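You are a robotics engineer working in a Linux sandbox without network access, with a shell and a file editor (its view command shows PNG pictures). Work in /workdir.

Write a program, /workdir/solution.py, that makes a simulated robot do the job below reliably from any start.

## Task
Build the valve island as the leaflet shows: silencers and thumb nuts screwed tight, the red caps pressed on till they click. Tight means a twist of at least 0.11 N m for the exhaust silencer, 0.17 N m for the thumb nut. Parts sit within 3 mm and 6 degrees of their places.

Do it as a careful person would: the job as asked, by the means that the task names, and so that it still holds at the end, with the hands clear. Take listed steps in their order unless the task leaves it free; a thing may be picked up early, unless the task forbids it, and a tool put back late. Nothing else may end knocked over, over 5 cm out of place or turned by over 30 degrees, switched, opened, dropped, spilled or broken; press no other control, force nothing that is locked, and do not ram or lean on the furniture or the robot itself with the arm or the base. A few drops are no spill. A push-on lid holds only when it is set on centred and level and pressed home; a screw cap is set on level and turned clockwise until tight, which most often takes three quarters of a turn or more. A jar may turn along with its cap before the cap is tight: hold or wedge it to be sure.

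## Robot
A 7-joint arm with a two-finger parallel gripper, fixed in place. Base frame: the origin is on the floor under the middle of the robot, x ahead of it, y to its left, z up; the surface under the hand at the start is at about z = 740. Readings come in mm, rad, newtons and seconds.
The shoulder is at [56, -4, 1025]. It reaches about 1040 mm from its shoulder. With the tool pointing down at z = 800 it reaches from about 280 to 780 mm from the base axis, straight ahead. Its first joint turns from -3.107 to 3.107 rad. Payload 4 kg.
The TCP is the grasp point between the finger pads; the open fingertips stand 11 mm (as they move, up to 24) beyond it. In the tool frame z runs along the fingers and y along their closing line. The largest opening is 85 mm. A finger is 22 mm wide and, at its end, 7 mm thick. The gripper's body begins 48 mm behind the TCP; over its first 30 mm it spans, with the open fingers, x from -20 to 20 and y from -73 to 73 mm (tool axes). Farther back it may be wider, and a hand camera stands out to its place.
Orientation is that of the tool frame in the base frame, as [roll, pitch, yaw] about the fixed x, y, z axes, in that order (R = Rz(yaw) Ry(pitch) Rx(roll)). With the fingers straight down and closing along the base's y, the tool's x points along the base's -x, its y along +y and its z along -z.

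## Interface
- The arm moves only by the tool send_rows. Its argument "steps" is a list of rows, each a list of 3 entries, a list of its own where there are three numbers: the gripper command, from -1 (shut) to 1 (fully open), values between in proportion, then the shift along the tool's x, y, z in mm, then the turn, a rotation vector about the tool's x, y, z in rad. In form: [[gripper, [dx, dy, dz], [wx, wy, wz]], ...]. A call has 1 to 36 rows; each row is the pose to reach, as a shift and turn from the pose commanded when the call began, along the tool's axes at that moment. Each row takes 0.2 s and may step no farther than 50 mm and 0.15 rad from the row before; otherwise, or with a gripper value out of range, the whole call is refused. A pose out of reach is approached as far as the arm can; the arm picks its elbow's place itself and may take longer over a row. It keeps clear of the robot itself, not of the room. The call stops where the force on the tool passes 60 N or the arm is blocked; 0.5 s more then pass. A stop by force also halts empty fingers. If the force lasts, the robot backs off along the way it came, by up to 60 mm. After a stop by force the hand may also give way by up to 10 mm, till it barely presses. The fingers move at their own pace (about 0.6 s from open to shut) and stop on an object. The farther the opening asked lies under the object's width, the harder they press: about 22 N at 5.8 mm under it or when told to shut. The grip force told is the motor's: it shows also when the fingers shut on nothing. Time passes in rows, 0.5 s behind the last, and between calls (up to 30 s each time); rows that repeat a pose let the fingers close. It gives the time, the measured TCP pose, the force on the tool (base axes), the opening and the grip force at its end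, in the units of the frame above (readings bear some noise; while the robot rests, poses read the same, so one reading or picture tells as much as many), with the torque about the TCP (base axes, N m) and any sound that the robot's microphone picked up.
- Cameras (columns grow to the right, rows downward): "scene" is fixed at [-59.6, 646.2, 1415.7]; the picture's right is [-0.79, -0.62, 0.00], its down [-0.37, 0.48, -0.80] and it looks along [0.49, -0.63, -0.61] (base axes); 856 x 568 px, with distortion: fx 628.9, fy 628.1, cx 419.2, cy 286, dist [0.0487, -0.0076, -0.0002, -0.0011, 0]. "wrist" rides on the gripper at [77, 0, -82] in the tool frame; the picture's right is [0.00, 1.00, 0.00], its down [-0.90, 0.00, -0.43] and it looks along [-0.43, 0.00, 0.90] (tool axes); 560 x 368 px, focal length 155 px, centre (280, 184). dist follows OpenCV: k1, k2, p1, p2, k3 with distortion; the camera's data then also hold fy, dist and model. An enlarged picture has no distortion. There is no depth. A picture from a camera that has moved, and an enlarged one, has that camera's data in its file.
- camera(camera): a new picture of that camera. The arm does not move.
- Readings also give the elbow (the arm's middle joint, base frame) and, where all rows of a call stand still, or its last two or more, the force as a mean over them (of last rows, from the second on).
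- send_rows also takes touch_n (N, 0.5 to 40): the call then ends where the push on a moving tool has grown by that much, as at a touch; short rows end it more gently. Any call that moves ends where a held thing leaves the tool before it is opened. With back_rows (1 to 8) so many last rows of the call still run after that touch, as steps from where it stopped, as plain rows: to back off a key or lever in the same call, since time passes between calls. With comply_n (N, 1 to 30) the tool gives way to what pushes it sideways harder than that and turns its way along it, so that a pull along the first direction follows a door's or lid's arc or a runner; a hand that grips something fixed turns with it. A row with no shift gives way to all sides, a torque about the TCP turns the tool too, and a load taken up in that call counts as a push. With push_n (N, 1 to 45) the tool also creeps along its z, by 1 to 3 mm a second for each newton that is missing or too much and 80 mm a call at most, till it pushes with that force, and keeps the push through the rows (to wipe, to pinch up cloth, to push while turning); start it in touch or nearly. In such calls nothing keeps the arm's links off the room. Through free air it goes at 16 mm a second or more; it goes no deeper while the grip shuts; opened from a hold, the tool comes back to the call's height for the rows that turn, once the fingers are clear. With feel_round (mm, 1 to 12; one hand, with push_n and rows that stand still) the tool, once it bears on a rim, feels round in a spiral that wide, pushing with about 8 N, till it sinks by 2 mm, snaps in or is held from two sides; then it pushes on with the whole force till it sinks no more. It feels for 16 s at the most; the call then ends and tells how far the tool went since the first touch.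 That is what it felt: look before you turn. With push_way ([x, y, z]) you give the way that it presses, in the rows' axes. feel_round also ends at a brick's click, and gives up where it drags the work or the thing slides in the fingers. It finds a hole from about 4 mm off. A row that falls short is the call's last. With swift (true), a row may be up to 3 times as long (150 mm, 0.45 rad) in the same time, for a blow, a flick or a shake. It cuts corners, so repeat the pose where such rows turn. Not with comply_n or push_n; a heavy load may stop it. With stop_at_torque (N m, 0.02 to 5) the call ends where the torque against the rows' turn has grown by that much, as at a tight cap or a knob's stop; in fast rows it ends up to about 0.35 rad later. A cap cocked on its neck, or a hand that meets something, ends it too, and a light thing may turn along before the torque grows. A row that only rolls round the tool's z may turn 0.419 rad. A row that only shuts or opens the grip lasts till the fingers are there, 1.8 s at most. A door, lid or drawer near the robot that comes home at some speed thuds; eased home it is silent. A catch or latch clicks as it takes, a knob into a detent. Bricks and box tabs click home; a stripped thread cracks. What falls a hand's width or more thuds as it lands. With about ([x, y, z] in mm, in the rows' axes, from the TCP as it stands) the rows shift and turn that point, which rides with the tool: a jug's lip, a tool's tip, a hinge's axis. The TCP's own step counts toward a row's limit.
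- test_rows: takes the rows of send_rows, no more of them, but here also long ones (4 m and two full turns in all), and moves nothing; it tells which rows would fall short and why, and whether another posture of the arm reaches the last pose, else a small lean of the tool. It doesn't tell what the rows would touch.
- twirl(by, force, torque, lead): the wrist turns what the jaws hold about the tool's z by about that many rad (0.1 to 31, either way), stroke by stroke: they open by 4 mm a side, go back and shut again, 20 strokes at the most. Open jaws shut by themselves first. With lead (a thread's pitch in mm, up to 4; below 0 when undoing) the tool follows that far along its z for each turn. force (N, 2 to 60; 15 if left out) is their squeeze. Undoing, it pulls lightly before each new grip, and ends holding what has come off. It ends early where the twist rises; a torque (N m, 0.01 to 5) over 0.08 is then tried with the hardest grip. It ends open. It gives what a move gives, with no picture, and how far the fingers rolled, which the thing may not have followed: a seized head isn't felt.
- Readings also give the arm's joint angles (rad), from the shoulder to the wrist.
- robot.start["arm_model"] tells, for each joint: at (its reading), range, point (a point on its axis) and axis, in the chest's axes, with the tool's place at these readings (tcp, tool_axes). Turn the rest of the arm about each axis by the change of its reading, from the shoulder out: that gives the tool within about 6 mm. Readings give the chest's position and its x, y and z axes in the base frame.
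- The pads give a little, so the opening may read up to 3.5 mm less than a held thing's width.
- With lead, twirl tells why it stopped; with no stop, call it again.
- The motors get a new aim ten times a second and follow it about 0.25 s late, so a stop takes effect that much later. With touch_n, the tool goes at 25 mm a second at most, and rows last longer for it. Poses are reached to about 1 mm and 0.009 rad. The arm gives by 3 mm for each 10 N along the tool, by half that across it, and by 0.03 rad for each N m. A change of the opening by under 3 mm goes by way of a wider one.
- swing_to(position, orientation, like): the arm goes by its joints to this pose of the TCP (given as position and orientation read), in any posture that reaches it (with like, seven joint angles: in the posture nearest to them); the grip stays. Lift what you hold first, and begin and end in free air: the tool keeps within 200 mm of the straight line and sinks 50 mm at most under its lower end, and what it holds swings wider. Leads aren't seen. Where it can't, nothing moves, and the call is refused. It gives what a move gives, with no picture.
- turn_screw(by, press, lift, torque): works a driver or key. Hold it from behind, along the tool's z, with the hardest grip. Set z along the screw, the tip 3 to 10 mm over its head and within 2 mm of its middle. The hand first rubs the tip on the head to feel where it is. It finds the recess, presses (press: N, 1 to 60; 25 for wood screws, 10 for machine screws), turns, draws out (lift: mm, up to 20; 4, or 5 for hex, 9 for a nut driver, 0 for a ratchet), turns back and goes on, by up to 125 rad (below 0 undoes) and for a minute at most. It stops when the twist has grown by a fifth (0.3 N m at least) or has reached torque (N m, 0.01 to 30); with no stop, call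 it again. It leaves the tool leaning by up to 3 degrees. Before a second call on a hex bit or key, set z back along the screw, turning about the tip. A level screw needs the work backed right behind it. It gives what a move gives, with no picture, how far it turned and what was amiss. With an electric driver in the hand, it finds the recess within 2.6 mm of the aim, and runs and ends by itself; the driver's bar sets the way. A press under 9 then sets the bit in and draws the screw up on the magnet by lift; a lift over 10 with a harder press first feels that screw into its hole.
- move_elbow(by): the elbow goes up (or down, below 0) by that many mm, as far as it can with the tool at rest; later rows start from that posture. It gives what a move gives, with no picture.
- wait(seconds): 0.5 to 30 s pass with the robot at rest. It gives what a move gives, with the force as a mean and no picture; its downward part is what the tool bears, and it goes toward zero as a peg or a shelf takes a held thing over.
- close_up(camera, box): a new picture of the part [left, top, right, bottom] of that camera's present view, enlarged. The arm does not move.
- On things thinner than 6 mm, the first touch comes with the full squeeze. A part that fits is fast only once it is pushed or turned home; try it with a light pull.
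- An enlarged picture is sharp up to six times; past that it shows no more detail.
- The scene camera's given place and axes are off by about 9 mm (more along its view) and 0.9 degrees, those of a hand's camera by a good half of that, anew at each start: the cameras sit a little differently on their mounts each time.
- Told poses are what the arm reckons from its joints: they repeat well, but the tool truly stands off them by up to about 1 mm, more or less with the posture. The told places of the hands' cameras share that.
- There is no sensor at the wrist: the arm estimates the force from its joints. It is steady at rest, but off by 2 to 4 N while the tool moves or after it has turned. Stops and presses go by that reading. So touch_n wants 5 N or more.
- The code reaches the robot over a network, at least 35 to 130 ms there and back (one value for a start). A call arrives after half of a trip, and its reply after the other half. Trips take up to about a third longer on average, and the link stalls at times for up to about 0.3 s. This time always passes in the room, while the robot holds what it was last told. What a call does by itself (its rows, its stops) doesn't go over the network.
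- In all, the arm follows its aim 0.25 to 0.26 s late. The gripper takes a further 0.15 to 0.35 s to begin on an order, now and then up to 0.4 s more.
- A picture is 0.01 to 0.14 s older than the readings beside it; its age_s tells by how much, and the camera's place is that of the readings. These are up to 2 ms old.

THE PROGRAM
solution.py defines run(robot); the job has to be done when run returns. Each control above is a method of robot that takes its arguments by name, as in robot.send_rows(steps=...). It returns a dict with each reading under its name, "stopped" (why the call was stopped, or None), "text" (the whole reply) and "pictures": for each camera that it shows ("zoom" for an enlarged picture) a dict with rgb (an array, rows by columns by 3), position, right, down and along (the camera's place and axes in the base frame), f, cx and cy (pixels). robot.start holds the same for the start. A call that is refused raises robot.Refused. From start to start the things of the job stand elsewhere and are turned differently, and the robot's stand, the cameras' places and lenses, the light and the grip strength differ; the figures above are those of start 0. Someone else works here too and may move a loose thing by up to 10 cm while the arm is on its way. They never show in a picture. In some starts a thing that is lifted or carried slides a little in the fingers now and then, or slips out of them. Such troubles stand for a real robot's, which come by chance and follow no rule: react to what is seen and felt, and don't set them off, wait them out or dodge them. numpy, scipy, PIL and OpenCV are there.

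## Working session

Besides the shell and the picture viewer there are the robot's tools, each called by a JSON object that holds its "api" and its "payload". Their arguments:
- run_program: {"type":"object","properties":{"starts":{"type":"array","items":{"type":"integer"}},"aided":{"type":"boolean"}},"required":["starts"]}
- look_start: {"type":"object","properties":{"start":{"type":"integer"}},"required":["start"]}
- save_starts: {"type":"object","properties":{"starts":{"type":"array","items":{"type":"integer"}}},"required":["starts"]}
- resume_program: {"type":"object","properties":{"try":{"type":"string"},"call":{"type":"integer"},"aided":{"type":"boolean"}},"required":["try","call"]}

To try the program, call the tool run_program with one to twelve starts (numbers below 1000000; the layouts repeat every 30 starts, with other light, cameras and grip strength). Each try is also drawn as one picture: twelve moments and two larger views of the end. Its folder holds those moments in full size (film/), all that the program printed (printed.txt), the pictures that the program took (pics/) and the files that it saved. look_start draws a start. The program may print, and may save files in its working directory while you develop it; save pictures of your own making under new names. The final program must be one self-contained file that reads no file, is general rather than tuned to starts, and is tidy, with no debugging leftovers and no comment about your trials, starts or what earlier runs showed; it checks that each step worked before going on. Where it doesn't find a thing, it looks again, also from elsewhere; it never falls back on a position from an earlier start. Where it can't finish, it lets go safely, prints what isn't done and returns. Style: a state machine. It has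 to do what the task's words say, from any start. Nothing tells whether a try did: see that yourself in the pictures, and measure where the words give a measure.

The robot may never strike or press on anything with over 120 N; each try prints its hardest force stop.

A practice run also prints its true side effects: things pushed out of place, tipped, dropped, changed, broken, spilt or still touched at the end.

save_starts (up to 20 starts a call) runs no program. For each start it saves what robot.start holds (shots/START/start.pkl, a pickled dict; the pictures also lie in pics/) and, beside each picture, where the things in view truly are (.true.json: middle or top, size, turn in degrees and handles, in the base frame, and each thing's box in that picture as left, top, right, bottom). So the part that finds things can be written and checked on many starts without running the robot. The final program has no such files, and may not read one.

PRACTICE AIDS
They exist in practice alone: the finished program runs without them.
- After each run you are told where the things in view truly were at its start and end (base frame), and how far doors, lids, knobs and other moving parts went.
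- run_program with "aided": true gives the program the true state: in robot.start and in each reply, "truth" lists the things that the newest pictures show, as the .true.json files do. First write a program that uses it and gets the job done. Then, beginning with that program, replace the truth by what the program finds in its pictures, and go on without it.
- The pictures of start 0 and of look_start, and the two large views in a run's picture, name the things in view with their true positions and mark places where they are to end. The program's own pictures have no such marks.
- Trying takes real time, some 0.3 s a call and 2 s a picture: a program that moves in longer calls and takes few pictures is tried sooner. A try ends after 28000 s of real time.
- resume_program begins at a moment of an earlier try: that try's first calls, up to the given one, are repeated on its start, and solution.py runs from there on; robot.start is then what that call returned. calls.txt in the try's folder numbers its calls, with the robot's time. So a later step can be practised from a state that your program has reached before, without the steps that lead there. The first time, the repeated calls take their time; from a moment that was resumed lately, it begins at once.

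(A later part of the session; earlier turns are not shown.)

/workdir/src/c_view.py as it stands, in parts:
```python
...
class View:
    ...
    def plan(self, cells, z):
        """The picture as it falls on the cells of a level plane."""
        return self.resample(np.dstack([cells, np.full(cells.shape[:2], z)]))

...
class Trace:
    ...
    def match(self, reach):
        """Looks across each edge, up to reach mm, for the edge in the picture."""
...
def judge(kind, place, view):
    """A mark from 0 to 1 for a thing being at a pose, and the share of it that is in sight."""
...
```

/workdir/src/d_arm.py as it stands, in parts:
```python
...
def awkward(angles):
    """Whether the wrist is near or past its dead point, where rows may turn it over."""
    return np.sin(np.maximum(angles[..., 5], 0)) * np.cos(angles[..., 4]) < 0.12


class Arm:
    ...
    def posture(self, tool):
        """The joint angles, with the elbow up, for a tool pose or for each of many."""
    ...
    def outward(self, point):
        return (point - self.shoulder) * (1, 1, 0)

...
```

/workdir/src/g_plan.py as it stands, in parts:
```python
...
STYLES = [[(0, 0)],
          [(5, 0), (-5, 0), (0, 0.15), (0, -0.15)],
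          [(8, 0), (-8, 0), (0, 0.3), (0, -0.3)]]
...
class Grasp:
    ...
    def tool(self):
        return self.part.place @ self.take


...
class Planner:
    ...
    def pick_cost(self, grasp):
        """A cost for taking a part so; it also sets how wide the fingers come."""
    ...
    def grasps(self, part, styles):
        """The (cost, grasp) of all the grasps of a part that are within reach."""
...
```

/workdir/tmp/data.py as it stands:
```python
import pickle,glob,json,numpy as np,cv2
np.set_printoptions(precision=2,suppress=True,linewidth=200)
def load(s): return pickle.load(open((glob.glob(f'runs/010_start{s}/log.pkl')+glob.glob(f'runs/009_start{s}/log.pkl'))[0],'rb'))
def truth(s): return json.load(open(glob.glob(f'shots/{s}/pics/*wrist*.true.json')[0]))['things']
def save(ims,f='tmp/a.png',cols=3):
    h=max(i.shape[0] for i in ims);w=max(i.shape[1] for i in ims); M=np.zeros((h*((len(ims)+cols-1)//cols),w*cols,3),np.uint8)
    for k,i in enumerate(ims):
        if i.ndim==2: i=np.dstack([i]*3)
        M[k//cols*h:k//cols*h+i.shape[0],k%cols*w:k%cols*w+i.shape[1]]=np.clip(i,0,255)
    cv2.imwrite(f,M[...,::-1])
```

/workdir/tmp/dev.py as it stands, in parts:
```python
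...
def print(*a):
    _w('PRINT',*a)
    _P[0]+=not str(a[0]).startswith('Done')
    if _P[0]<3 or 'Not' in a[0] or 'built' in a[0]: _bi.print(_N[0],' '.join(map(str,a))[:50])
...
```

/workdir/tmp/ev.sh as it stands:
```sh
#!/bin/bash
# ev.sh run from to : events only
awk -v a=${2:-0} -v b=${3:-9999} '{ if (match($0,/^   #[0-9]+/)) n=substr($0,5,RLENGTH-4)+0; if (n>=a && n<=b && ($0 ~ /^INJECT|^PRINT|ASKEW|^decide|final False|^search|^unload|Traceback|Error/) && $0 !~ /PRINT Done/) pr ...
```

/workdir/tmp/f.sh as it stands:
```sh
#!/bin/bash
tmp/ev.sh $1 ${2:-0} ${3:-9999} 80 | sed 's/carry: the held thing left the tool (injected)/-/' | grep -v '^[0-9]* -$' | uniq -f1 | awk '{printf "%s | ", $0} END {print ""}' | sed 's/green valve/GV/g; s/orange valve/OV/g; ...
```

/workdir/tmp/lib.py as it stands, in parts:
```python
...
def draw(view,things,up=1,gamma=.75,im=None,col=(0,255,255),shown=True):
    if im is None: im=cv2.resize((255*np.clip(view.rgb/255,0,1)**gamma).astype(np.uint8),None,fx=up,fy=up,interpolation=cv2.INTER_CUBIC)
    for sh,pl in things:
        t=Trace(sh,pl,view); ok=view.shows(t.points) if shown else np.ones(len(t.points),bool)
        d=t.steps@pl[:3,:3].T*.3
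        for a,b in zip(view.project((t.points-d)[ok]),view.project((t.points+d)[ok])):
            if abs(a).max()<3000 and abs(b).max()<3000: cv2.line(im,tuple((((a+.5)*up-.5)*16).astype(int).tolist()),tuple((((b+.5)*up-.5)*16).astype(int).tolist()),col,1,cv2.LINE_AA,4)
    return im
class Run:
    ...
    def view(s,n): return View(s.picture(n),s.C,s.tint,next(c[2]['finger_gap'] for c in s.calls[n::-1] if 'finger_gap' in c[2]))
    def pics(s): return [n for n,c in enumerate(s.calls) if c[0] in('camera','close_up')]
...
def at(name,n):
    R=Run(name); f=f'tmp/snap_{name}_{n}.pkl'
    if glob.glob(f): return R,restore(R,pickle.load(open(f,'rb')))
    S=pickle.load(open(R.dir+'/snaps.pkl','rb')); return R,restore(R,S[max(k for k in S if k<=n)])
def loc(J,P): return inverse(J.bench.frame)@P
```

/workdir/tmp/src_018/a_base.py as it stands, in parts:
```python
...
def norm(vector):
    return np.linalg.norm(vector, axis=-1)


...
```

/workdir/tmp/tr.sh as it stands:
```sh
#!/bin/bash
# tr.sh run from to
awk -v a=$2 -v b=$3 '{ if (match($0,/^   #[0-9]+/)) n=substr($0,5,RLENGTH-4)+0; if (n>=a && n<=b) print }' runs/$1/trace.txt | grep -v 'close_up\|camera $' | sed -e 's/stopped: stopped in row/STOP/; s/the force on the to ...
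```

```bash
cd /workdir; tmp/tr.sh 026_start96 366 392 170; cat > tmp/q.py <<'E'
exec(open('tmp/lib.py').read())
R=Run('026_start96')
for n in range(370,384):
    c=R.calls[n]
    if c[0] in('camera','close_up'): continue
    print(n,c[0],np.round(c[2]['position']),np.round(c[2]['joint angles'],2),[l for l in c[2]['text'].split('\n') if 'reach' in l or 'short' in l])
E
python3 tmp/q.py; tmp/f.sh 026_start1069 235 390 2500
```

```text
   #366 t1058 4  [-99.6,-14.4,123.7] gap 36.5 F [-1.2,0.3,0.2] j3 -0.31 j7 1.40
   #367 t1059 2  [-84.0,-15.1,145.0] gap 36.5 F [-1.4,-0.9,0.7] j3 -0.20 j7 1.18
   #369 t1064 21  [-115.6,-14.4,144.7] gap 36.5 F [-2.0,1.1,0.7] j3 0.30 j7 -0.92
   #370 t1065 2  [-118.4,-13.6,145.4] gap 36.5 F [-1.6,3.0,1.4] j3 0.34 j7 -1.12
  SEATED thumb nut 2 0.93 [0.29,-0.55,0.08] tilt 1.2
PRINT Done: tighten thumb nut on stud 1
inspect [coil on valve 1] cpu 49 coil 0.86 [-338.0,258.0,-31.0]
   #372 t1069 15  [-315.9,181.2,87.0] gap 36.5 F [-1.4,1.7,1.3] j3 -0.00 j7 -0.00
decide [coil on valve 1] cpu 50 coil 0.87 [-338.0,258.0,-31.0]
  GRASP final False open 36 tilt 45 goal [10.0,125.0,-31.0] up 1.0 
pick [coil on valve 1] cpu 51 coil 0.87 [-338.0,258.0,-31.0]
   #374 t1074 11  [-348.0,200.3,175.5] gap 36.5 F [-2.0,1.3,0.6] j3 0.46 j7 -1.36
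   #375 t1075 1  [-348.0,200.2,175.3] gap 36.5 F [-2.0,1.2,0.8] j3 0.46 j7 -1.35
   #376 t1076 2  [-348.4,199.4,175.7] gap 36.5 F [-1.6,0.9,0.8] j3 0.46 j7 -1.37
PRINT pick: the arm fell short
recover [coil on valve 1] cpu 51 
   #377 t1077 1  [-348.3,199.4,175.0] gap 46.4 F [-1.8,1.3,0.8] j3 0.46 j7 -1.37
   #378 t1079 3  [-348.5,197.8,185.2] gap 46.4 F [-1.6,2.5,0.8] j3 0.50 j7 -1.37
inspect [coil on valve 1] cpu 51 coil 0.87 [-338.0,258.0,-31.0]
   #379 t1082 10  [-315.5,181.9,87.8] gap 46.4 F [-2.2,1.6,1.6] j3 0.23 j7 0.20
decide [coil on valve 1] cpu 52 coil 0.86 [-338.0,258.0,-31.0]
  GRASP final False open 36 tilt 45 goal [10.0,125.0,-31.0] up 1.0 
pick [coil on valve 1] cpu 52 coil 0.86 [-338.0,258.0,-31.0]
   #381 t1086 11  [-348.5,201.2,175.1] gap 36.5 F [-0.4,1.6,1.4] j3 0.67 j7 -1.35
   #382 t1087 1  [-348.4,201.2,175.2] gap 36.5 F [-0.5,1.6,1.3] j3 0.67 j7 -1.35
   #383 t1089 2  [-348.7,199.7,176.0] gap 36.5 F [-0.5,1.3,0.2] j3 0.74 j7 -1.39
PRINT pick: the arm fell short
recover [coil on valve 1] cpu 52 
   #384 t1090 1  [-348.7,199.7,176.0] gap 46.4 F [-0.4,1.4,0.2] j3 0.74 j7 -1.39
   #385 t1091 3  [-348.3,197.5,186.3] gap 46.4 F [-0.5,2.8,2.0] j3 0.76 j7 -1.39
inspect [coil on valve 1] cpu 52 coil 0.86 [-338.0,258.0,-31.0]
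   #386 t1094 11  [-314.8,181.7,88.3] gap 46.4 F [-0.6,0.9,2.2] j3 0.41 j7 0.35
   #387 t1096 move_ 0 {'by': 200} [-315.0,181.8,88.1] gap 46.4 F [-1.4,1.4,1.3] j3 0.29 j7 0.25
decide [coil on valve 1] cpu 53 coil 0.86 [-338.0,258.0,-31.0]
  GRASP final False open 36 tilt 45 goal [10.0,125.0,-31.0] up 1.0 
pick [coil on valve 1] cpu 54 coil 0.86 [-338.0,258.0,-31.0]
   #389 t1101 11  [-348.5,201.3,174.8] gap 36.5 F [-1.7,0.9,1.5] j3 0.66 j7 -1.36
   #390 t1102 1  [-348.5,201.1,174.4] gap 36.5 F [-1.8,1.0,1.4] j3 0.66 j7 -1.36
   #391 t1103 2  [-348.8,200.9,175.9] gap 36.5 F [-2.5,0.9,0.5] j3 0.67 j7 -1.36
PRINT pick: the arm fell short
recover [coil on valve 1] cpu 54 
   #392 t1104 1  [-348.6,200.9,175.9] gap 46.4 F [-2.6,1.2,0.5] j3 0.67 j7 -1.36
370 send_rows [386. 323. 916.] [ 0.84  0.51  0.34  1.68 -0.47  1.08 -1.12] []
372 send_rows [385. 601. 857.] [ 1.07  0.81 -0.    1.32  0.01  0.63 -0.  ] []
374 send_rows [376. 637. 946.] [ 1.12  1.23  0.46  0.04 -0.46  1.84 -1.36] ['out of reach, approached as far as the arm can: row 11 (row 11: joint 4 at its end (1 is at the shoulder); short by 11.0 mm and 0.14 rad)']
375 send_rows [376. 637. 946.] [ 1.12  1.23  0.46  0.04 -0.46  1.84 -1.35] []
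376 send_rows [375. 637. 946.] [ 1.12  1.23  0.46  0.04 -0.45  1.83 -1.37] ['out of reach, approached as far as the arm can: row 1 (row 1: joint 4 at its end (1 is at the shoulder); short by 5.0 mm and 0.052 rad)']
377 send_rows [375. 637. 945.] [ 1.12  1.23  0.46  0.04 -0.46  1.84 -1.37] []
378 send_rows [374. 636. 955.] [ 1.12  1.22  0.5   0.04 -0.5   1.85 -1.37] ['out of reach, approached as far as the arm can: row 1 (row 1: joint 4 at its end (1 is at the shoulder); short by 8.0 mm and 0.0 rad)']
379 send_rows [386. 601. 858.] [ 1.19  0.81  0.23  1.34 -0.29  0.64  0.2 ] []
381 send_rows [376. 638. 945.] [ 1.12  1.23  0.67  0.04 -0.67  1.84 -1.35] ['out of reach, approached as far as the arm can: row 11 (row 11: joint 4 at its end (1 is at the shoulder); short by 11.0 mm and 0.14 rad)']
382 send_rows [376. 638. 945.] [ 1.12  1.23  0.67  0.04 -0.67  1.83 -1.35] []
383 send_rows [375. 637. 946.] [ 1.13  1.23  0.74  0.04 -0.73  1.85 -1.39] ['out of reach, approached as far as the arm can: row 1 (row 1: joint 4 at its end (1 is at the shoulder); short by 5.0 mm and 0.035 rad)']
245 d BLK 0.83 [76,-155,-31] | 254 carry: stopped in row 13: the held thing left the tool; the commanded pose i | 277 check: the BLK in pocket 3 NOT | 279 s | 286 d BLK(L) 0.81 [82,-105,-21] | 286 > o65 t25 [40,125,-3] up -1.0 | 297 unload [BLK in pocket 3] | 306 d BLK 0.78 [39,125,-31] | 311 grip: the BLK is not between the fingers | 313 s | 317 d BLK 0.80 [39,125,-31] | 323 grip: the BLK is not between the fingers | 325 s | 329 d BLK 0.80 [39,125,-31] | 335 grip: the BLK is not between the fingers | 337 s | 342 d BLK 0.78 [39,125,-31] | 348 grip: the BLK is not between the fingers | 350 s | 355 d BLK 0.81 [39,125,-31] | 361 grip: the BLK is not between the fingers | 363 s | 368 d BLK 0.79 [39,125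,-31] | 374 grip: the BLK is not between the fingers | 376 s | 381 d BLK 0.78 [39,125,-31] | 387 grip: the BLK is not between the fingers | 388 Not done: BLK in pocket 3,BAR on the studs,NUT on stu | 
```

```bash
cd /workdir; tmp/tr.sh 026_start1069 284 324 150; cat > tmp/q.py <<'E'
exec(open('tmp/lib.py').read())
R,J=at('026_start1069',310)
p=J.part
ims=[]
for n in R.pics():
    if 303<=n<=323:
        v=R.view(n); ims.append(draw(v,[(p.shape,p.place)])); print(n,judge(p.kind,p.place,v))
save(ims[:9],cols=3)
print(loc(J,p.place).round(2))
E
OMP_NUM_THREADS=1 python3 tmp/q.py; grep -n "^BLOCK" -B3 -A8 src/b_shapes.py
```

```text
   #285 t614 12  [80.2,-98.2,106.2] gap 20.0 F [0.7,2.0,-0.5] j3 -0.12 j7 0.78
decide [blanking block in pocket 3] cpu 58 blanking block(L) 0.81 [82.0,-105.0,-21.0]
  GRASP final False open 65 tilt 25 goal [40.0,125.0,-3.0] up -1.0 
pick [blanking block in pocket 3] cpu 58 blanking block(L) 0.81 [82.0,-105.0,-21.0]
   #287 t616 6  [65.9,-100.2,45.0] gap 65.3 F [1.7,1.8,0.5] j3 -0.08 j7 0.70
   #289 t618 1  [68.1,-102.1,37.4] gap 65.3 F [1.1,2.4,1.4] j3 -0.06 j7 0.67
   #290 t620 10 {'touch_n': 7} [88.0,-107.1,-6.0] gap 65.3 F [-0.1,-1.4,-0.2] j3 0.05 j7 0.53
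grip [blanking block in pocket 3] cpu 58 
   #292 t622 1  [88.2,-107.1,-5.3] gap 52.0 F [-0.0,-1.0,-0.4] j3 0.05 j7 0.53
  SEEMING blanking block [-0.83,-0.07,1.12] hold [15.89,0.0,5.44]
set_down [blanking block in pocket 3] cpu 58 
   #294 t629 30  [35.4,109.5,142.2] gap 52.0 F [0.1,-3.9,-2.3] j3 0.60 j7 -1.83
   #295 t631 8  [25.5,128.9,21.4] gap 52.0 F [-0.2,-3.5,-0.9] j3 0.62 j7 -2.19
   #296 t633 move_ 0 {'by': 200} [24.9,129.4,22.1] gap 52.0 F [0.2,-3.1,-2.4] j3 0.22 j7 -2.39
  GAUGE blanking block [-1.74,0.26,1.09] 0.052 mark 0.65
unload [blanking block in pocket 3] cpu 59 
set_down [blanking block in pocket 3] cpu 59 
   #298 t637 15  [24.4,122.8,24.2] gap 52.0 F [1.8,-3.9,-1.6] j3 0.23 j7 -2.58
  GAUGE blanking block [-0.02,0.08,-0.08] 0.000 mark 0.63
   #300 t639 2  [24.5,123.3,1.0] gap 52.0 F [2.0,-5.2,-1.8] j3 0.23 j7 -2.61
   #301 t640 5 {'touch_n': 7} [24.8,122.9,-7.4] gap 52.0 F [-0.7,1.1,1.8] j3 0.24 j7 -2.62
   #302 t642 1  [24.9,123.1,-8.3] gap 65.5 F [-1.2,0.8,0.6] j3 0.24 j7 -2.62
   #303 t643 4  [-23.9,116.0,17.9] gap 65.5 F [-1.0,0.2,-0.7] j3 0.20 j7 -2.59
inspect [blanking block in pocket 3] cpu 60 blanking block 1.00 [40.0,125.0,-31.0]
   #304 t648 19  [29.8,91.5,111.0] gap 65.5 F [-3.0,4.4,0.3] j3 -0.60 j7 -0.35
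   #305 t650 move_ 0 {'by': 200} [30.0,91.4,111.2] gap 65.5 F [-2.0,4.9,1.2] j3 -0.32 j7 -0.19
decide [blanking block in pocket 3] cpu 61 blanking block 0.78 [39.0,125.0,-31.0]
  GRASP final True open 65 tilt 0 goal [0.0,1.0,0.0] up 1.0 
pick [blanking block in pocket 3] cpu 61 blanking block 0.78 [39.0,125.0,-31.0]
   #307 t654 11  [38.4,125.5,54.2] gap 65.5 F [-2.5,4.8,0.4] j3 0.02 j7 -1.15
   #309 t655 1  [39.3,125.8,46.4] gap 65.5 F [-3.4,5.4,0.4] j3 0.01 j7 -1.14
   #310 t658 10 {'touch_n': 7} [39.8,125.4,-0.5] gap 65.5 F [0.5,-0.1,0.6] j3 0.02 j7 -1.13
grip [blanking block in pocket 3] cpu 61 
PRINT grip: the blanking block is not between the fingers
recover [blanking block in pocket 3] cpu 61 
   #312 t659 1  [39.8,125.5,-0.2] gap 75.7 F [-0.3,0.5,0.3] j3 0.02 j7 -1.13
   #313 t660 3  [39.3,125.9,55.6] gap 75.7 F [0.8,0.1,-0.6] j3 0.02 j7 -1.13
search [blanking block in pocket 3] cpu 61 
   #314 t663 9  [42.1,124.0,159.7] gap 75.7 F [-2.9,0.3,0.6] j3 0.17 j7 -1.77
inspect [blanking block in pocket 3] cpu 62 blanking block 0.90 [39.0,125.0,-31.0]
   #316 t667 15  [30.1,91.1,111.9] gap 75.7 F [1.3,0.6,-0.1] j3 -0.27 j7 -0.15
decide [blanking block in pocket 3] cpu 63 blanking block 0.80 [39.0,125.0,-31.0]
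  GRASP final True open 65 tilt 0 goal [0.0,1.0,0.0] up 1.0 
pick [blanking block in pocket 3] cpu 63 blanking block 0.80 [39.0,125.0,-31.0]
   #318 t672 17  [38.7,125.2,55.0] gap 65.5 F [0.0,-1.0,-0.1] j3 -0.73 j7 1.51
   #319 t674 move_ 0 {'by': 200} [38.9,125.2,55.0] gap 65.5 F [-0.4,-1.1,-0.4] j3 -0.23 j7 1.83
   #321 t675 1  [37.5,124.6,46.1] gap 65.5 F [0.1,-0.7,0.4] j3 -0.23 j7 1.83
   #322 t678 10 {'touch_n': 7} [38.4,124.3,-1.1] gap 65.5 F [-1.4,-0.2,0.1] j3 -0.22 j7 1.81
grip [blanking block in pocket 3] cpu 63 
PRINT grip: the blanking block is not between the fingers
recover [blanking block in pocket 3] cpu 63 
   #324 t679 1  [38.4,124.3,-1.0] gap 75.7 F [-1.6,-0.0,0.1] j3 -0.22 j7 1.81
306 (np.float64(0.6685788724838717), np.float64(1.0))
308 (np.float64(0.8218903412764109), np.float64(1.0))
311 (np.float64(0.5056876729141816), np.float64(1.0))
315 (np.float64(0.8976804724960736), np.float64(1.0))
317 (np.float64(0.5917482619559937), np.float64(1.0))
320 (np.float64(0.441001078707596), np.float64(1.0))
323 (np.float64(0.45224749516650764), np.float64(1.0))
[[ -0.99   0.14  -0.    39.46]
 [ -0.14  -0.99  -0.   125.54]
 [  0.    -0.     1.   -31.  ]
 [  0.     0.     0.     1.  ]]
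153-VALVE = Shape(BODY, lathe((4.5, 28), (4.5, 60.8), (3.4, 62), at=STEM[:2], plain=True, sides=16))
154-GREEN = Kind("green valve", "green", VALVE)
155-ORANGE = Kind("orange valve", "orange", VALVE)
156:BLOCK = Kind("blanking block", "bright", Shape(BODY), twins=(X, Y, Z))
157-SILENCER = Kind("silencer", "bronze", round_=True, shape=Shape(
158-    lathe((3.8, 0), (4.5, 1), (4.5, 8.4), sides=16), lathe((11.1, 8.4), (11.1, 19.7)),
159-    lathe((8.9, 19.7), (7.1, 39.8), (5, 42))))
160-NUT = Kind("thumb nut", "dark", round_=True, shape=Shape(
161-    lathe((6.6, 0), (6.6, 8.4)), lathe((12.6, 8.4), (12.6, 17.8)), spot(3.8, 17.8, plain=False),
162-    spot(3.8, 0, plain=False)))
163-COIL = Kind("coil", "dark", round_=True, twins=(X,), shape=Shape(
164-    lathe((11.5, 0), (11.5, 8.6)), lathe((11.5, 8.6), (11.5, 15.9), plain=True),
```

View /workdir/tmp/a.png

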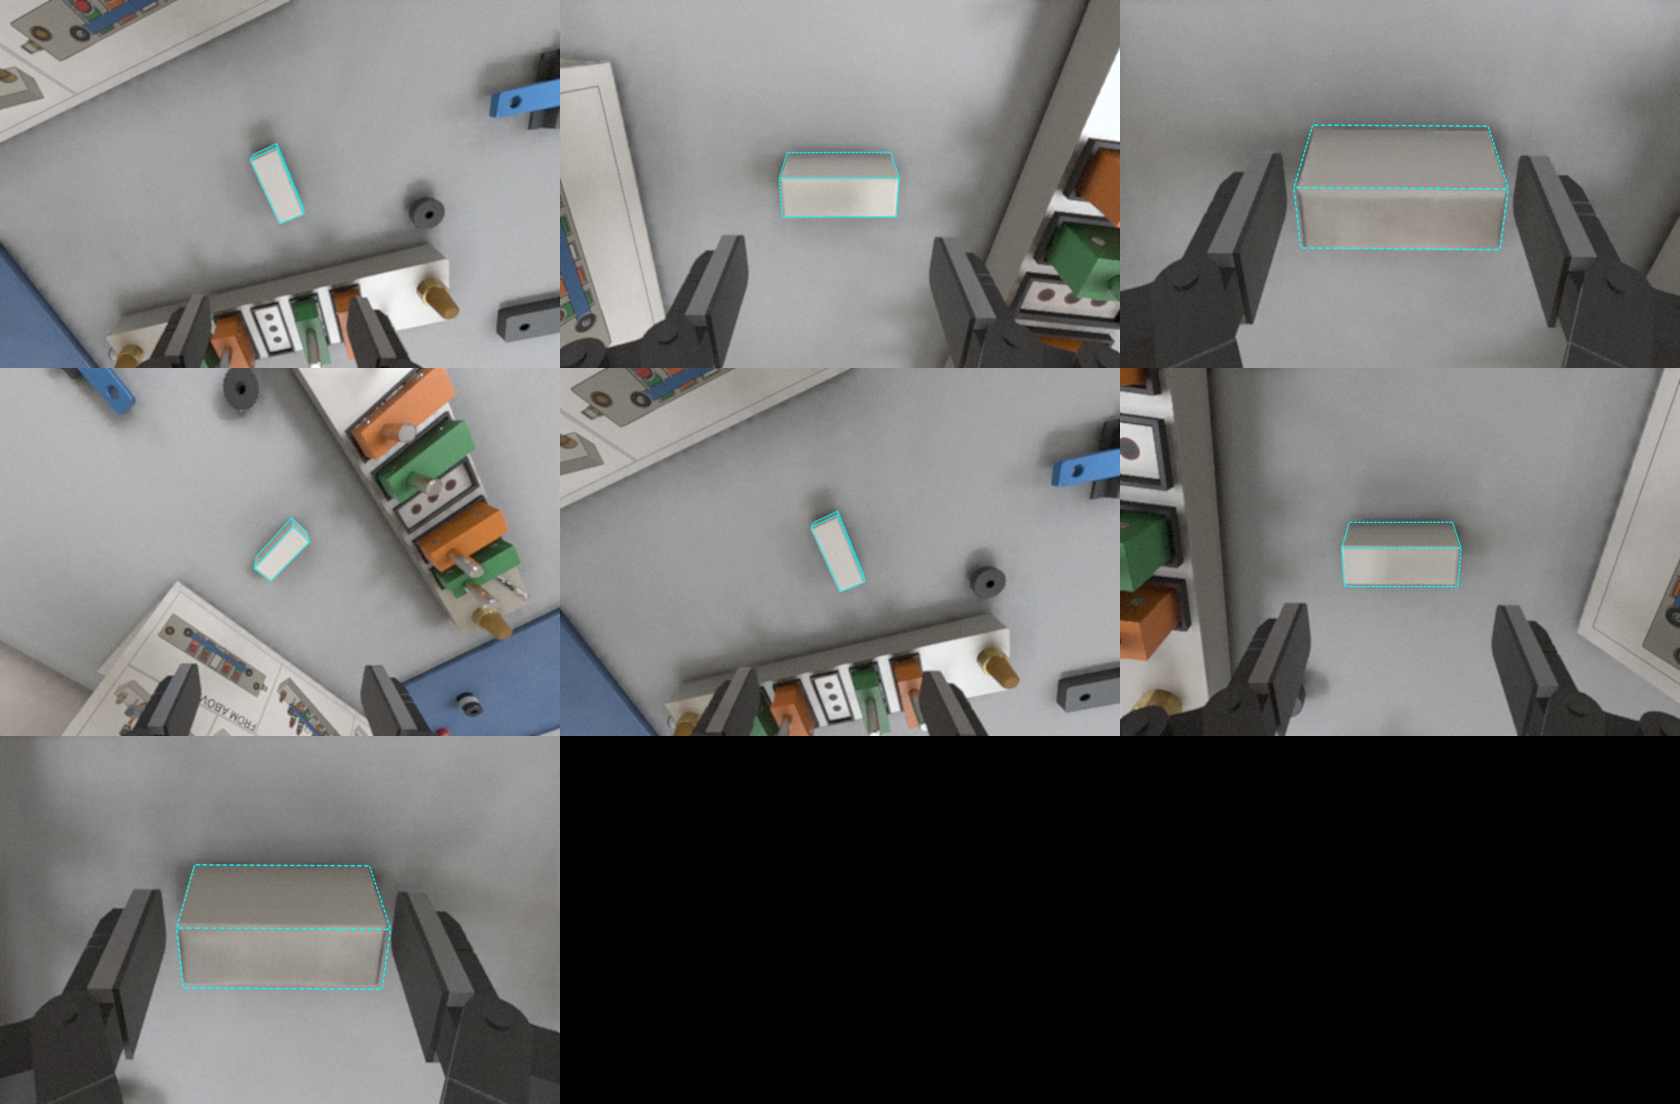

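```bash
cd /workdir; cat src/e_find*; grep -n "def judge" -A45 src/c_view.py
```

```text
# ---------------------------------------------------------------- finding things

GOOD_MARK, SURE_MARK = 0.62, 0.82


def pocket_pattern(yaw, step):
    """The manifold's dark pocket frames and rings in plan, and the area that they lie in."""
    cells = grid(*[np.arange(-100, 100.1, 0.5)] * 2) @ rot(yaw * Z)[:2, :2]
    x, y = cells[..., 0], abs(cells[..., 1])
    across = abs((x + 17.5) % 35 - 17.5)
    frames = (across < 14) & (y < 30) & ~((across < 10.5) & (y < 26.5))
    rings = (np.hypot(across, (y + 7) % 14 - 7) < 4.4) & (y < 21)
    every = slice(None, None, int(2 * step))
    pattern = blur(((frames | rings) & (abs(x) < 87.5)).astype(np.float32), 1.4 * step)
    area = ((abs(x) < 92) & (y < 34)).astype(np.float32)[every, every]
    pattern = (pattern[every, every] - pattern[every, every][area > 0].mean()) * area
    return pattern / np.sqrt(np.sum(pattern ** 2)), area


def spot_manifold(view, near, reach, yaws, step):
    """The best (mark, pose) of the pocket pattern about a point, up to a half turn."""
    span = np.arange(-reach - 100, reach + 100, step)
    cells = grid(span, span) + near[:2]
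    rgb, shown = view.plan(cells, near[2] + 2)
    grey = np.log(rgb[..., 1] + 10)
    grey = (blur(grey, 15 / step) - grey) * shown
    found = []
    for yaw in yaws:
        pattern, area = pocket_pattern(yaw, step)
        energy = np.maximum(cv2.matchTemplate(grey ** 2, area, cv2.TM_CCORR), 0)
        marks = cv2.matchTemplate(grey, pattern, cv2.TM_CCORR) / np.sqrt(energy + 12 / step ** 2)
        _, mark, _, (column, row) = cv2.minMaxLoc(marks)
        found.append((mark, shift(*cells[row, column] + 100, near[2]) @ turn(yaw * Z)))
    return ranked(found)[0]


def trace_rings(view, guess):
    """The manifold's rings as found in a close view, or None if not all of them are there."""
    yaws = heading(guess[:, 0]) + np.radians(np.arange(-6, 6.1, 1.5))
    for rise in (0, -8, 8, -16, 16):
        _, found = spot_manifold(view, guess[:3, 3] + rise * Z, 60, yaws, 1.0)
        for slip in (0, -35, 35, -70, 70):
            place = refine(RINGS, found @ shift(slip), [view], (3, 3, 8, 0.02, 0.02, 0.02),
                           reaches=(4, 3, 2, 1, 0.6))
            trace = Trace(RINGS, place, view).match(0.6)
            hits, rows = trace.found * (abs(trace.offsets) < 1.1), np.round(trace.local[:, 0] / 35)
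            if all(hits[rows == row].mean() > 0.6 for row in np.unique(rows)):
                return trace
    return None


def calibrate(traces):
    """The hand camera's true pose on its mount, the manifold's pose, and the worst misfit.

    The arm's own pose is a little off in each view, so each view may give a little."""
    def small(numbers):
        return pose(numbers[:3], rot(numbers[3:6] / 400))

    def manifold(numbers):
        return shift(*numbers[6:9]) @ first @ turn(numbers[9] / 400 * Z)

    def misses(numbers):
        rows = [numbers[:6] / 5, numbers[10:] / 0.4]
        for trace, error in zip(traces, numbers[10:].reshape(-1, 6)):
            view = copy(trace.view)
            view.pose = view.told @ small(numbers) @ small(error)
            rows.append(trace.found * trace.misses(manifold(numbers), view) / 0.4)
        return np.concatenate(rows)

    first = pose(traces[0].place[:3, 3], rot(heading(traces[0].place[:, 0]) * Z))
    numbers = least_squares(misses, np.zeros(10 + 6 * len(traces))).x
    return small(numbers), manifold(numbers), abs(numbers[10:]).max()


def colour_cast(view):
    """The tint of what is grey in a view."""
    pixels = view.rgb.reshape(-1, 3) + 1
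    grey = pixels[np.ptp(pixels, axis=1) < 0.3 * pixels.max(axis=1)]
    return np.median(grey / grey.mean(axis=1, keepdims=True), axis=0)


def facing_front(place, views):
    """The manifold's pose or its half turn, whichever has the ports and studs where seen."""
    marks = Kind("ports and studs", None, loose=False, shape=Shape(
        *[spot(6, 0, at) for at in PORTS], *MANIFOLD.shape.solids[-2:]))
    return max((place, place @ turn(np.pi * Z)),
               key=lambda guess: sum(np.prod(judge(marks, guess, view)) for view in views))


BLOB_SIZES = {"red": 5, "bronze": 7, "dark": 7, "green": 11, "orange": 11, "bright": 11, "blue": 9,
              "grey": 16}


def blobs(view, middle, reach, sizes, step=2.0):
    """The (colour, point) of each blob of about its colour's size on a level plane."""
    span = np.arange(-reach, reach, step)
    cells = grid(span, span) + middle[:2]
    rgb, shown = view.plan(cells, middle[2])
    if not shown.any():
        return []
    value = np.where(shown, rgb.max(axis=2), np.median(rgb.max(axis=2)[shown]))
    ground = cv2.medianBlur(np.clip(value, 1, 255).astype(np.uint8), 45)
    found = []
    for colour, size in sizes.items():
        layer = (colour_map(rgb, colour, ground) * shown).astype(np.float32)
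        layer = cv2.morphologyEx(layer, cv2.MORPH_OPEN, np.ones((4, 4)))
        response = blur(layer, size / step) - blur(layer, 3 * size / step)
        peaks = (response > 0.16) & (response == cv2.dilate(response, np.ones((11, 11))))
        found += [(response[row, column] + (colour == "blue") - (colour == "grey"), colour,
                   np.r_[cells[row, column], middle[2]]) for row, column in np.argwhere(peaks)]
    return [blob[1:] for blob in sorted(found, key=lambda blob: -blob[0])]


def marked(kind, place, views):
    """The mark over several views; it is less for a thing that none of them shows well."""
    places = [place] if len(views) == 1 else [
        refine(kind.shape, place, [view], (0.4, 0.4, 0.4, 0, 0, 0), reaches=(1.5, 0.8))
        for view in views]
    marks, shares = np.array([judge(kind, *pair) for pair in zip(places, views)]).T
    enough = 0.6 if kind.loose else 0.3
    return marks @ shares / max(shares.sum(), 1e-6) * min(shares.max() / enough, 1)


def settle(kind, place, views, reaches=(3, 2, 1.3, 0.8)):
    """Fits a thing that lies on a level surface."""
    size = max(kind.shape.radius / 60, 1)
    spin = 0 if kind.round and abs(place[2, 2]) > 0.99 else 0.2
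    place = refine(kind.shape, place, views, (3 * size, 3 * size, 0, 0, 0, spin),
                   reaches=size * np.array(reaches))
    return Thing(kind, place, marked(kind, place, views))


def identify(views, point, kinds, floors):
    """The thing that best explains a blob of the first view, or None."""
    found = []
    for kind in kinds:
        patch = Patch(views[0], point, kind.shape.radius, max(0.8 * kind.shape.radius, 14))
        tops = []
        for rest, floor in product(kind.rests, floors):
            height = apply(rest, kind.shape.middle)[2]
            if height < 60:
                x, y, _ = views[0].on_level(point, floor + height)
                tops += ranked(patch.search(kind, [shift(x, y, floor) @ turn(yaw * Z) @ rest
                                                   for yaw in kind.yaws(rest)]))[:2]
        tops = ranked(tops)
        found += [settle(kind, place, views) for mark, place in tops[:6]
                  if mark > max(0.75 * tops[0][0], 0.45)]
    return max(found, key=lambda thing: thing.mark + 0.05 * thing.upright, default=None)


def clumps(views, colour, middle):
    """The points above a spot at which all the views show a colour that no screen accounts for."""
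    span, heights = range(-130, 131, 4), range(6, 110, 4)
    points = middle + np.array(list(product(span, span, heights))).reshape(len(span), -1, 3)
    votes = 1.0
    for view in views:
        layer = colour_map(view.rgb, colour, np.median(view.rgb.max(axis=2)) + 1).astype(np.float32)
        for shape, place in view.screens:
            for solid in shape.solids:
                corners = np.clip(view.project(apply(place, solid.corners)), -1e4, 1e4)
                cv2.fillConvexPoly(layer, cv2.convexHull(np.int32(corners)), 0)
        layer = blur(layer, 0.7 * BLOB_SIZES[colour] * view.scale(middle))
        votes = votes * (0.1 + sample(layer, view.project(points)))
    votes, points = votes.ravel(), points.reshape(-1, 3)
    for _ in range(3):
        if votes.max() > 0.3 ** len(views):
            point = points[votes.argmax()]
            votes[norm((points - point) * (1, 1, 0.4)) < 25] = 0
            yield point


def crossing(views, points):
    """The point nearest to the rays of the views through their points."""
    rays = [unit(point - view.eye) for view, point in zip(views, points)]
    across = [np.eye(3) - np.outer(ray, ray) for ray in rays]
    return np.linalg.solve(sum(across), sum(a @ view.eye for a, view in zip(across, views)))


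def identify_askew(views, point, kind):
    """Things of a kind near a point, turned in any way, as the views show them; the best first."""
    def matched(places):
        for fits in zip(*(patch.search(kind, places) for patch in patches)):
            middle = crossing(views, [apply(place, shape.middle) for _, place in fits])
            yield (sum(mark for mark, _ in fits),
                   pose(middle, fits[0][1][:3, :3]) @ pose(-shape.middle))

    def turned(place, centre, vectors):
        return [place @ pose(centre) @ turn(vector) @ pose(-centre) for vector in vectors]

    def fitted(places):
        places = [refine(shape, place, views, (3, 3, 5, 0.2, 0.2, 0.2),
                         reaches=(3 * size, 2 * size, 2, 1.3, 0.8)) for place in places]
        return [(marked(kind, place, views), place) for place in places]

    shape, size, chance = kind.shape, max(kind.shape.radius / 40, 1), np.random.default_rng(0)
    patches = [Patch(view, point, shape.radius, 0.7 * shape.radius + 4) for view in views]
    vectors = [*Rotation.random(300 if kind.round else 2000, random_state=0).as_rotvec(),
               *(rotvec(turn(yaw * Z) @ rest) for rest in kind.rests for yaw in kind.yaws(rest))]
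    places = turned(pose(point - shape.middle), shape.middle, vectors)
    found = ranked(matched([place for _, place in ranked(patches[0].search(kind, places))[:200]]))
    for spread in (0.15, 0.08, 0.04) if kind is BAR else ():
        places = [other for _, place in found[:10] for other in turned(
            place, shape.middle, chance.normal(0, spread, (20, 3)) * (4, 1, 1))]
        found = ranked(found + list(matched(places)))
    found = ranked(fitted([place for _, place in found[:12]]))
    vectors = np.pi * np.array([X / 4, X / 2, -X / 4, X, Y, Z])
    found += fitted(turned(found[0][1], shape.solids[0].corners.mean(axis=0), vectors))
    return [Thing(kind, place, mark) for mark, place in ranked(found)]


def find_large(kind, views, points, yaws, floor):
    """A large thing near one of the points, or None. Its picture changes as it is shifted."""
    found, reaches = [], (4, 2.5, 1.5, 0.8, 0.5)
    for view, point in product(views, points):
        place = shift(*point[:2], floor) @ turn(np.median(yaws) * Z)
        for slide in (130, 50):
            middle = apply(place, kind.shape.middle)
            if not view.shows(apply(place, kind.shape.points)).mean() > 0.3:
                break
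            turned = [pose((*middle[:2], floor), rot(yaw * Z)) @ shift(*-kind.shape.middle[:2])
                      for yaw in yaws]
            _, place = ranked(Patch(view, middle, kind.shape.radius, slide).search(kind, turned))[0]
        else:
            found.append(settle(kind, place, views, reaches))
    if not found:
        return None
    place = max(found, key=lambda thing: thing.mark).place
    best = max((settle(kind, place @ shift(x, y), views, reaches)
                for x, y in product((0, -15, 15), repeat=2)), key=lambda thing: thing.mark)
    return best if best.mark > 0.33 else None


def find_island(manifold, fitted, views):
    """The pose of the manifold with the parts on it, which may have been pushed, or None."""
    place, back = manifold.place, inverse(manifold.place)
    island = Kind("island", None, loose=False, shape=Shape(
        *manifold.shape.solids, *[Solid(apply(back @ thing.place, solid.corners))
                                  for thing in fitted for solid in thing.shape.solids], spacing=5))
    yaws = heading(place[:, 0]) + np.arange(-0.5, 0.5, 0.025)
    starts = [spot_manifold(view, place[:3, 3], 120, yaws, 2.0)[1] for view in views] + [
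        place @ shift(y=y) @ turn(yaw * Z) for y, yaw in product((0, -5, 5), (0, -0.025, 0.025))]
    best = max((settle(island, start, views, (3, 2, 1.3, 0.8, 0.4, 0.25)) for start in starts),
               key=lambda seen: seen.mark)
    return best.place if best.mark > 0.5 else None


def fit_in_hand(shape, place, view):
    """Fits a held part that is very nearly at a pose."""
    return refine(shape, place, [view], (0.6, 0.3, 0.6, 0, 0.01, 0), view.tool[:3, :3],
                  (1.0, 0.7, 0.6))


def find_in_hand(kind, expected, view):
    """The pose of a held part, which may have slid or turned between the pads, or None."""
    axes = view.tool[:3, :3]
    place = fit_in_hand(kind.shape, expected, view)
    mark = judge(kind, place, view)[0]
    if mark > 0.75:
        return place
    frame = pose(apply(expected, kind.shape.middle), axes)
    tries = [nudge(expected, frame, np.array([x, 0, z, 0, angle, 0]))
             for x, z, angle in product((-5, 0, 5), (-4, 0, 4, 8), (-0.4, -0.2, 0, 0.2, 0.4))]
    fits = [refine(kind.shape, guess, [view], (3, 0.3, 3, 0, 0.15, 0), axes) for guess in tries]
    other = fit_in_hand(kind.shape, max(fits, key=lambda fit: judge(kind, fit, view)[0]), view)
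    if judge(kind, other, view)[0] > max(mark + 0.08, GOOD_MARK):
        return other
    return place if mark > 0.5 else None


def find_seated(thing, views):
    """A part on its seat as the views show it; it may stand higher or lower than thought."""
    spin = 0 if thing.kind.round else 0.02
    fits = [refine(thing.shape, shift(z=rise) @ thing.place, views, (0.4, 0.4, 3, 0.02, 0.02, spin))
            for rise in (0, -3, 3, 7)]
    return max((Thing(thing.kind, fit, marked(thing.kind, fit, views)) for fit in fits),
               key=lambda seen: seen.mark)


207:def judge(kind, place, view):
208-    """A mark from 0 to 1 for a thing being at a pose, and the share of it that is in sight."""
209-    coarse = max(kind.shape.radius / 120, 1)
210-    trace = Trace(kind.shape, place, view).match(0.9 * coarse)
211-    weights = trace.weights * trace.shown
212-    if weights.sum() < 0.15 * trace.weights.sum():
213-        return 0.0, 0.0
214-    scale = view.scale(apply(place, kind.shape.middle))
215-    near = ramp(abs(trace.offsets) / max(0.7 * coarse * scale, 1), 1.2, 0.6)
216-    mark = np.average(trace.found * near, weights=weights)
217-    if kind.colour:
218-        points, coloured, share = trace.probes(1.8 * coarse, kind.colour)
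219-        share = share * view.shows(points) + 1e-9
220-        rgb = sample(view.rgb, view.project(points)[None])
221-        colour = colour_map(rgb, kind.colour, np.median(rgb[0, ~coloured].max(axis=1)) + 1)[0]
222-        match = (np.average(colour[coloured], weights=share[coloured])
223-                 - np.average(colour[~coloured], weights=share[~coloured]))
224-        if kind.colour not in HUES:
225-            match = max(match, 0.5 * mark)  # glare can make a top look like the bench
226-        mark = 0.6 * mark + 0.4 * match
227-    return mark, weights.sum() / trace.weights.sum()
228-
229-
230-class Patch:
231-    """The edges and colours about a point of a view, for trying many poses on them."""
232-
233-    def __init__(self, view, point, radius, slide):
234-        self.step = max(radius / 32, 1.0)
235-        self.slide = int(slide / self.step)
236-        self.half = int(1.25 * radius / self.step) + self.slide + 4
237-        self.view, self.valid = view.facing(point, self.step, self.half)
238-        logs = np.log(blur(self.view.rgb, 0.5) + 15)
239-        gx, gy = np.gradient(logs, axis=1), np.gradient(logs, axis=0)
240-        total = np.sqrt(np.sum(gx ** 2 + gy ** 2, axis=2)) + 1e-6
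241-        ridge = ramp(total, 0.03, 0.13) * (total / cv2.dilate(total, np.ones((3, 3)))) ** 2
242-        self.edges = [blur(ridge * (norm(gx * np.cos(a) + gy * np.sin(a)) / total) ** 6, 0.8)
243-                      for a in np.arange(8) * np.pi / 8]
244-
245-    def search(self, kind, places):
246-        """Slides each pose over the patch to where it fits best. Gives their (mark, pose)."""
247-        ground = np.median(self.view.rgb.max(axis=2)[self.valid | ~self.valid.any()]) + 1
248-        colour = colour_map(self.view.rgb, kind.colour, ground) if kind.colour else 0 * self.valid
249-        layers = (np.array([*self.edges, colour]) * self.valid).astype(np.float32)
250-        size = 2 * self.slide + 1
251-        windows = sliding_window_view(layers, (size, size), axis=(1, 2))
252-        results = []
```

```bash
cd /workdir; cat > tmp/marks.py <<'E'
import glob,re,collections,numpy as np
G=collections.defaultdict(list)
for f in sorted(glob.glob('runs/01[7-9]*/trace.txt')+glob.glob('runs/0[2-9]*/trace.txt')):
    r=f.split('/')[1]
    for l in open(f):
        m=re.match(r'  GAUGE (.*?) \[.*mark ([\d.]+)',l)
        if m: G['gauge',m[1]].append((float(m[2]),r))
        m=re.match(r'  SEATED (.*?) (\d) ([\d.]+)',l)
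        if m: G['seated',m[1]].append((float(m[3]),r))
        m=re.match(r'decide \[.*\] cpu \d+ (.*?)(\(L\))? ([\d.]+) ',l)
        if m: G['decide',m[1]].append((float(m[3]),r))
for k in sorted(G):
    v=sorted(G[k]); print(k,len(v),np.round(np.percentile([a for a,_ in v],[5,25,50]),2),v[:3])
E
python3 tmp/marks.py
```

```text
('decide', 'blanking block') 50 [0.78 0.84 0.88] [(0.78, '026_start1069'), (0.78, '026_start1069'), (0.78, '026_start1069')]
('decide', 'clamp bar') 84 [0.77 0.79 0.82] [(0.73, '020_start93'), (0.75, '026_start1030'), (0.76, '019_start69')]
('decide', 'coil') 185 [0.75 0.78 0.82] [(0.69, '017_start2'), (0.71, '017_start2'), (0.73, '020_start93')]
('decide', 'green valve') 126 [0.79 0.82 0.87] [(0.75, '020_start93'), (0.77, '026_start1069'), (0.77, '026_start96')]
('decide', 'orange valve') 124 [0.8  0.88 0.9 ] [(0.76, '017_start2'), (0.77, '026_start1050'), (0.78, '019_start60')]
('decide', 'red cap') 166 [0.83 0.87 0.91] [(0.77, '020_start93'), (0.78, '020_start93'), (0.79, '026_start1023')]
('decide', 'silencer') 137 [0.76 0.79 0.82] [(0.71, '020_start93'), (0.72, '020_start93'), (0.72, '026_start1023')]
('decide', 'thumb nut') 98 [0.76 0.79 0.82] [(0.74, '018_start14'), (0.74, '018_start5'), (0.75, '018_start16')]
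('gauge', 'blanking block') 41 [0.63 0.7  0.73] [(0.59, '017_start17'), (0.63, '017_start16'), (0.63, '018_start5')]
('gauge', 'clamp bar') 74 [0.84 0.92 0.95] [(0.75, '026_start1032'), (0.81, '026_start1030'), (0.83, '020_start93')]
('gauge', 'coil') 162 [0.77 0.84 0.9 ] [(0.73, '018_start5'), (0.74, '018_start5'), (0.75, '019_start60')]
('gauge', 'green valve') 117 [0.75 0.8  0.87] [(0.7, '017_start8'), (0.71, '026_start1030'), (0.73, '019_start66')]
('gauge', 'orange valve') 121 [0.77 0.83 0.87] [(0.67, '026_start1069'), (0.68, '018_start1'), (0.74, '026_start1032')]
('gauge', 'red cap') 156 [0.77 0.79 0.86] [(0.74, '018_start5'), (0.74, '020_start99'), (0.75, '018_start5')]
('gauge', 'silencer') 130 [0.81 0.88 0.92] [(0.75, '026_start1069'), (0.77, '020_start93'), (0.8, '019_start63')]
('gauge', 'thumb nut') 95 [0.77 0.84 0.9 ] [(0.76, '018_start1'), (0.76, '018_start17'), (0.76, '019_start69')]
('seated', 'blanking block') 39 [0.77 0.79 0.8 ] [(0.76, '018_start17'), (0.77, '018_start15'), (0.77, '018_start41')]
('seated', 'clamp bar') 39 [0.86 0.9  0.94] [(0.71, '018_start5'), (0.85, '020_start93'), (0.86, '026_start1030')]
('seated', 'coil') 148 [0.74 0.79 0.87] [(0.21, '020_start90'), (0.22, '020_start90'), (0.23, '017_start16')]
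('seated', 'green valve') 100 [0.46 0.9  0.91] [(0.33, '017_start15'), (0.35, '020_start90'), (0.36, '017_start15')]
('seated', 'orange valve') 91 [0.6  0.89 0.9 ] [(0.3, '019_start79'), (0.31, '019_start79'), (0.36, '019_start79')]
('seated', 'red cap') 273 [0.32 0.91 0.94] [(0.21, '020_start90'), (0.21, '020_start90'), (0.26, '017_start4')]
('seated', 'silencer') 249 [0.8  0.85 0.87] [(0.09, '017_start15'), (0.11, '017_start15'), (0.77, '026_start1032')]
('seated', 'thumb nut') 460 [0.9  0.92 0.94] [(0.85, '026_start1059'), (0.86, '026_start1059'), (0.87, '026_start1030')]
```

```bash
cd /workdir; cat > tmp/q.py <<'E'
exec(open('tmp/lib.py').read())
R,J=at('026_start96',373)
p=J.part; arm=J.arm
print([(t.kind.name,round(t.mark,2),loc(J,t.place)[:3,3].round(0)) for t in J.bench.scenery])
print(p.place[:3,3].round(), norm(arm.outward(p.middle)))
out=[]
for c,g in J.plan.grasps(p,STYLES[0]):
    pc=J.plan.pick_cost(g)
    if pc<np.inf: out.append((c+pc,c,pc,np.degrees(np.arccos(-g.tool[2,2])),bool(awkward(arm.posture(g.tool))),arm.posture(g.tool).round(2)))
for o in sorted(out,key=lambda o:o[0])[:14]: print(np.round(o[:4],2),o[4],o[5])
print(len(out))
E
OMP_NUM_THREADS=1 python3 tmp/q.py; for r in 014_start6 020_start93; do grep -B1 'tilt [1-9]' runs/$r/trace.txt | grep -A1 '^decide' | grep -v '^--' | cut -c1-110; done; grep -c swing runs/0{18,19,20,26}*/trace.txt | grep -v ':0'
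```

```text
[('leaflet', np.float64(0.67), array([-74., 193., -31.])), ('tray', np.float64(0.83), array([-320.,  -34.,  -31.])), ('bin', np.float64(0.74), array([-476.,  237.,  -31.]))]
[423. 671. 739.] 763.342622102506
[ 1.54  1.29  0.25 55.  ] True [ 1.33  1.12  0.    1.44 -1.31 -0.66  0.7 ]
[ 1.7   1.57  0.13 62.  ] True [ 1.36  1.18  0.    1.47 -1.15 -0.81  0.51]
[ 1.73  1.44  0.3  55.  ] True [ 1.34  1.12  0.    1.44 -1.31 -0.67  0.69]
[ 1.78  1.72  0.05 62.  ] True [ 1.37  1.18  0.    1.48 -1.14 -0.81  0.5 ]
[ 1.83  1.08  0.75 45.  ] True [ 1.29  1.08 -0.    1.35  1.41  0.52 -1.99]
[ 2.11  1.36  0.75 45.  ] True [ 1.29  1.08 -0.    1.35  1.41  0.52  1.15]
6
decide [silencer in port 2] cpu 28 silencer 0.84 [230.0, 180.0, -31.0]
  GRASP final False open 35 tilt 7 goal [70.0, 125.0, -31.0] up 1.0
decide [green valve in pocket 1] cpu 34 green valve(L) 0.93 [-474.0, 7.0, -21.0]
  GRASP final False open 65 tilt 35 goal [-140.0, 90.0, -31.0] up 1.0
decide [thumb nut on stud 2] cpu 50 thumb nut 0.93 [456.0, 55.0, -31.0]
  GRASP final False open 38 tilt 15 goal [70.0, 125.0, -31.0] up 1.0
decide [thumb nut on stud 2] cpu 55 thumb nut 0.83 [356.0, 64.0, -31.0]
  GRASP final False open 38 tilt 7 goal [70.0, 125.0, -31.0] up 1.0
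decide [coil on valve 1] cpu 61 coil 0.82 [-338.0, 259.0, -31.0]
  GRASP final False open 36 tilt 45 goal [10.0, 125.0, -31.0] up 1.0
decide [silencer in port 2] cpu 45 silencer(L) 0.72 [111.0, -71.0, -16.0]
  GRASP final False open 35 tilt 15 goal [80.0, -156.0, -16.0] up -0.2 
decide [silencer in port 2] cpu 48 silencer(L) 0.71 [79.0, -155.0, -16.0]
  GRASP final False open 35 tilt 45 goal [310.0, -125.0, -31.0] up 1.0 
decide [coil on valve 2] cpu 80 coil 0.86 [-325.0, 238.0, -31.0]
  GRASP final False open 36 tilt 7 goal [-140.0, 125.0, -31.0] up 1.0 
decide [coil on valve 4] cpu 84 coil 0.84 [-543.0, 88.0, -31.0]
  GRASP final False open 36 tilt 7 goal [-140.0, 125.0, -31.0] up 1.0 
decide [coil on valve 5] cpu 88 coil(L) 0.84 [-197.0, -80.0, -20.0]
  GRASP final False open 36 tilt 45 goal [-80.0, 125.0, -6.0] up -1.0 
runs/026_start1050/trace.txt:1
runs/026_start96/trace.txt:1
```

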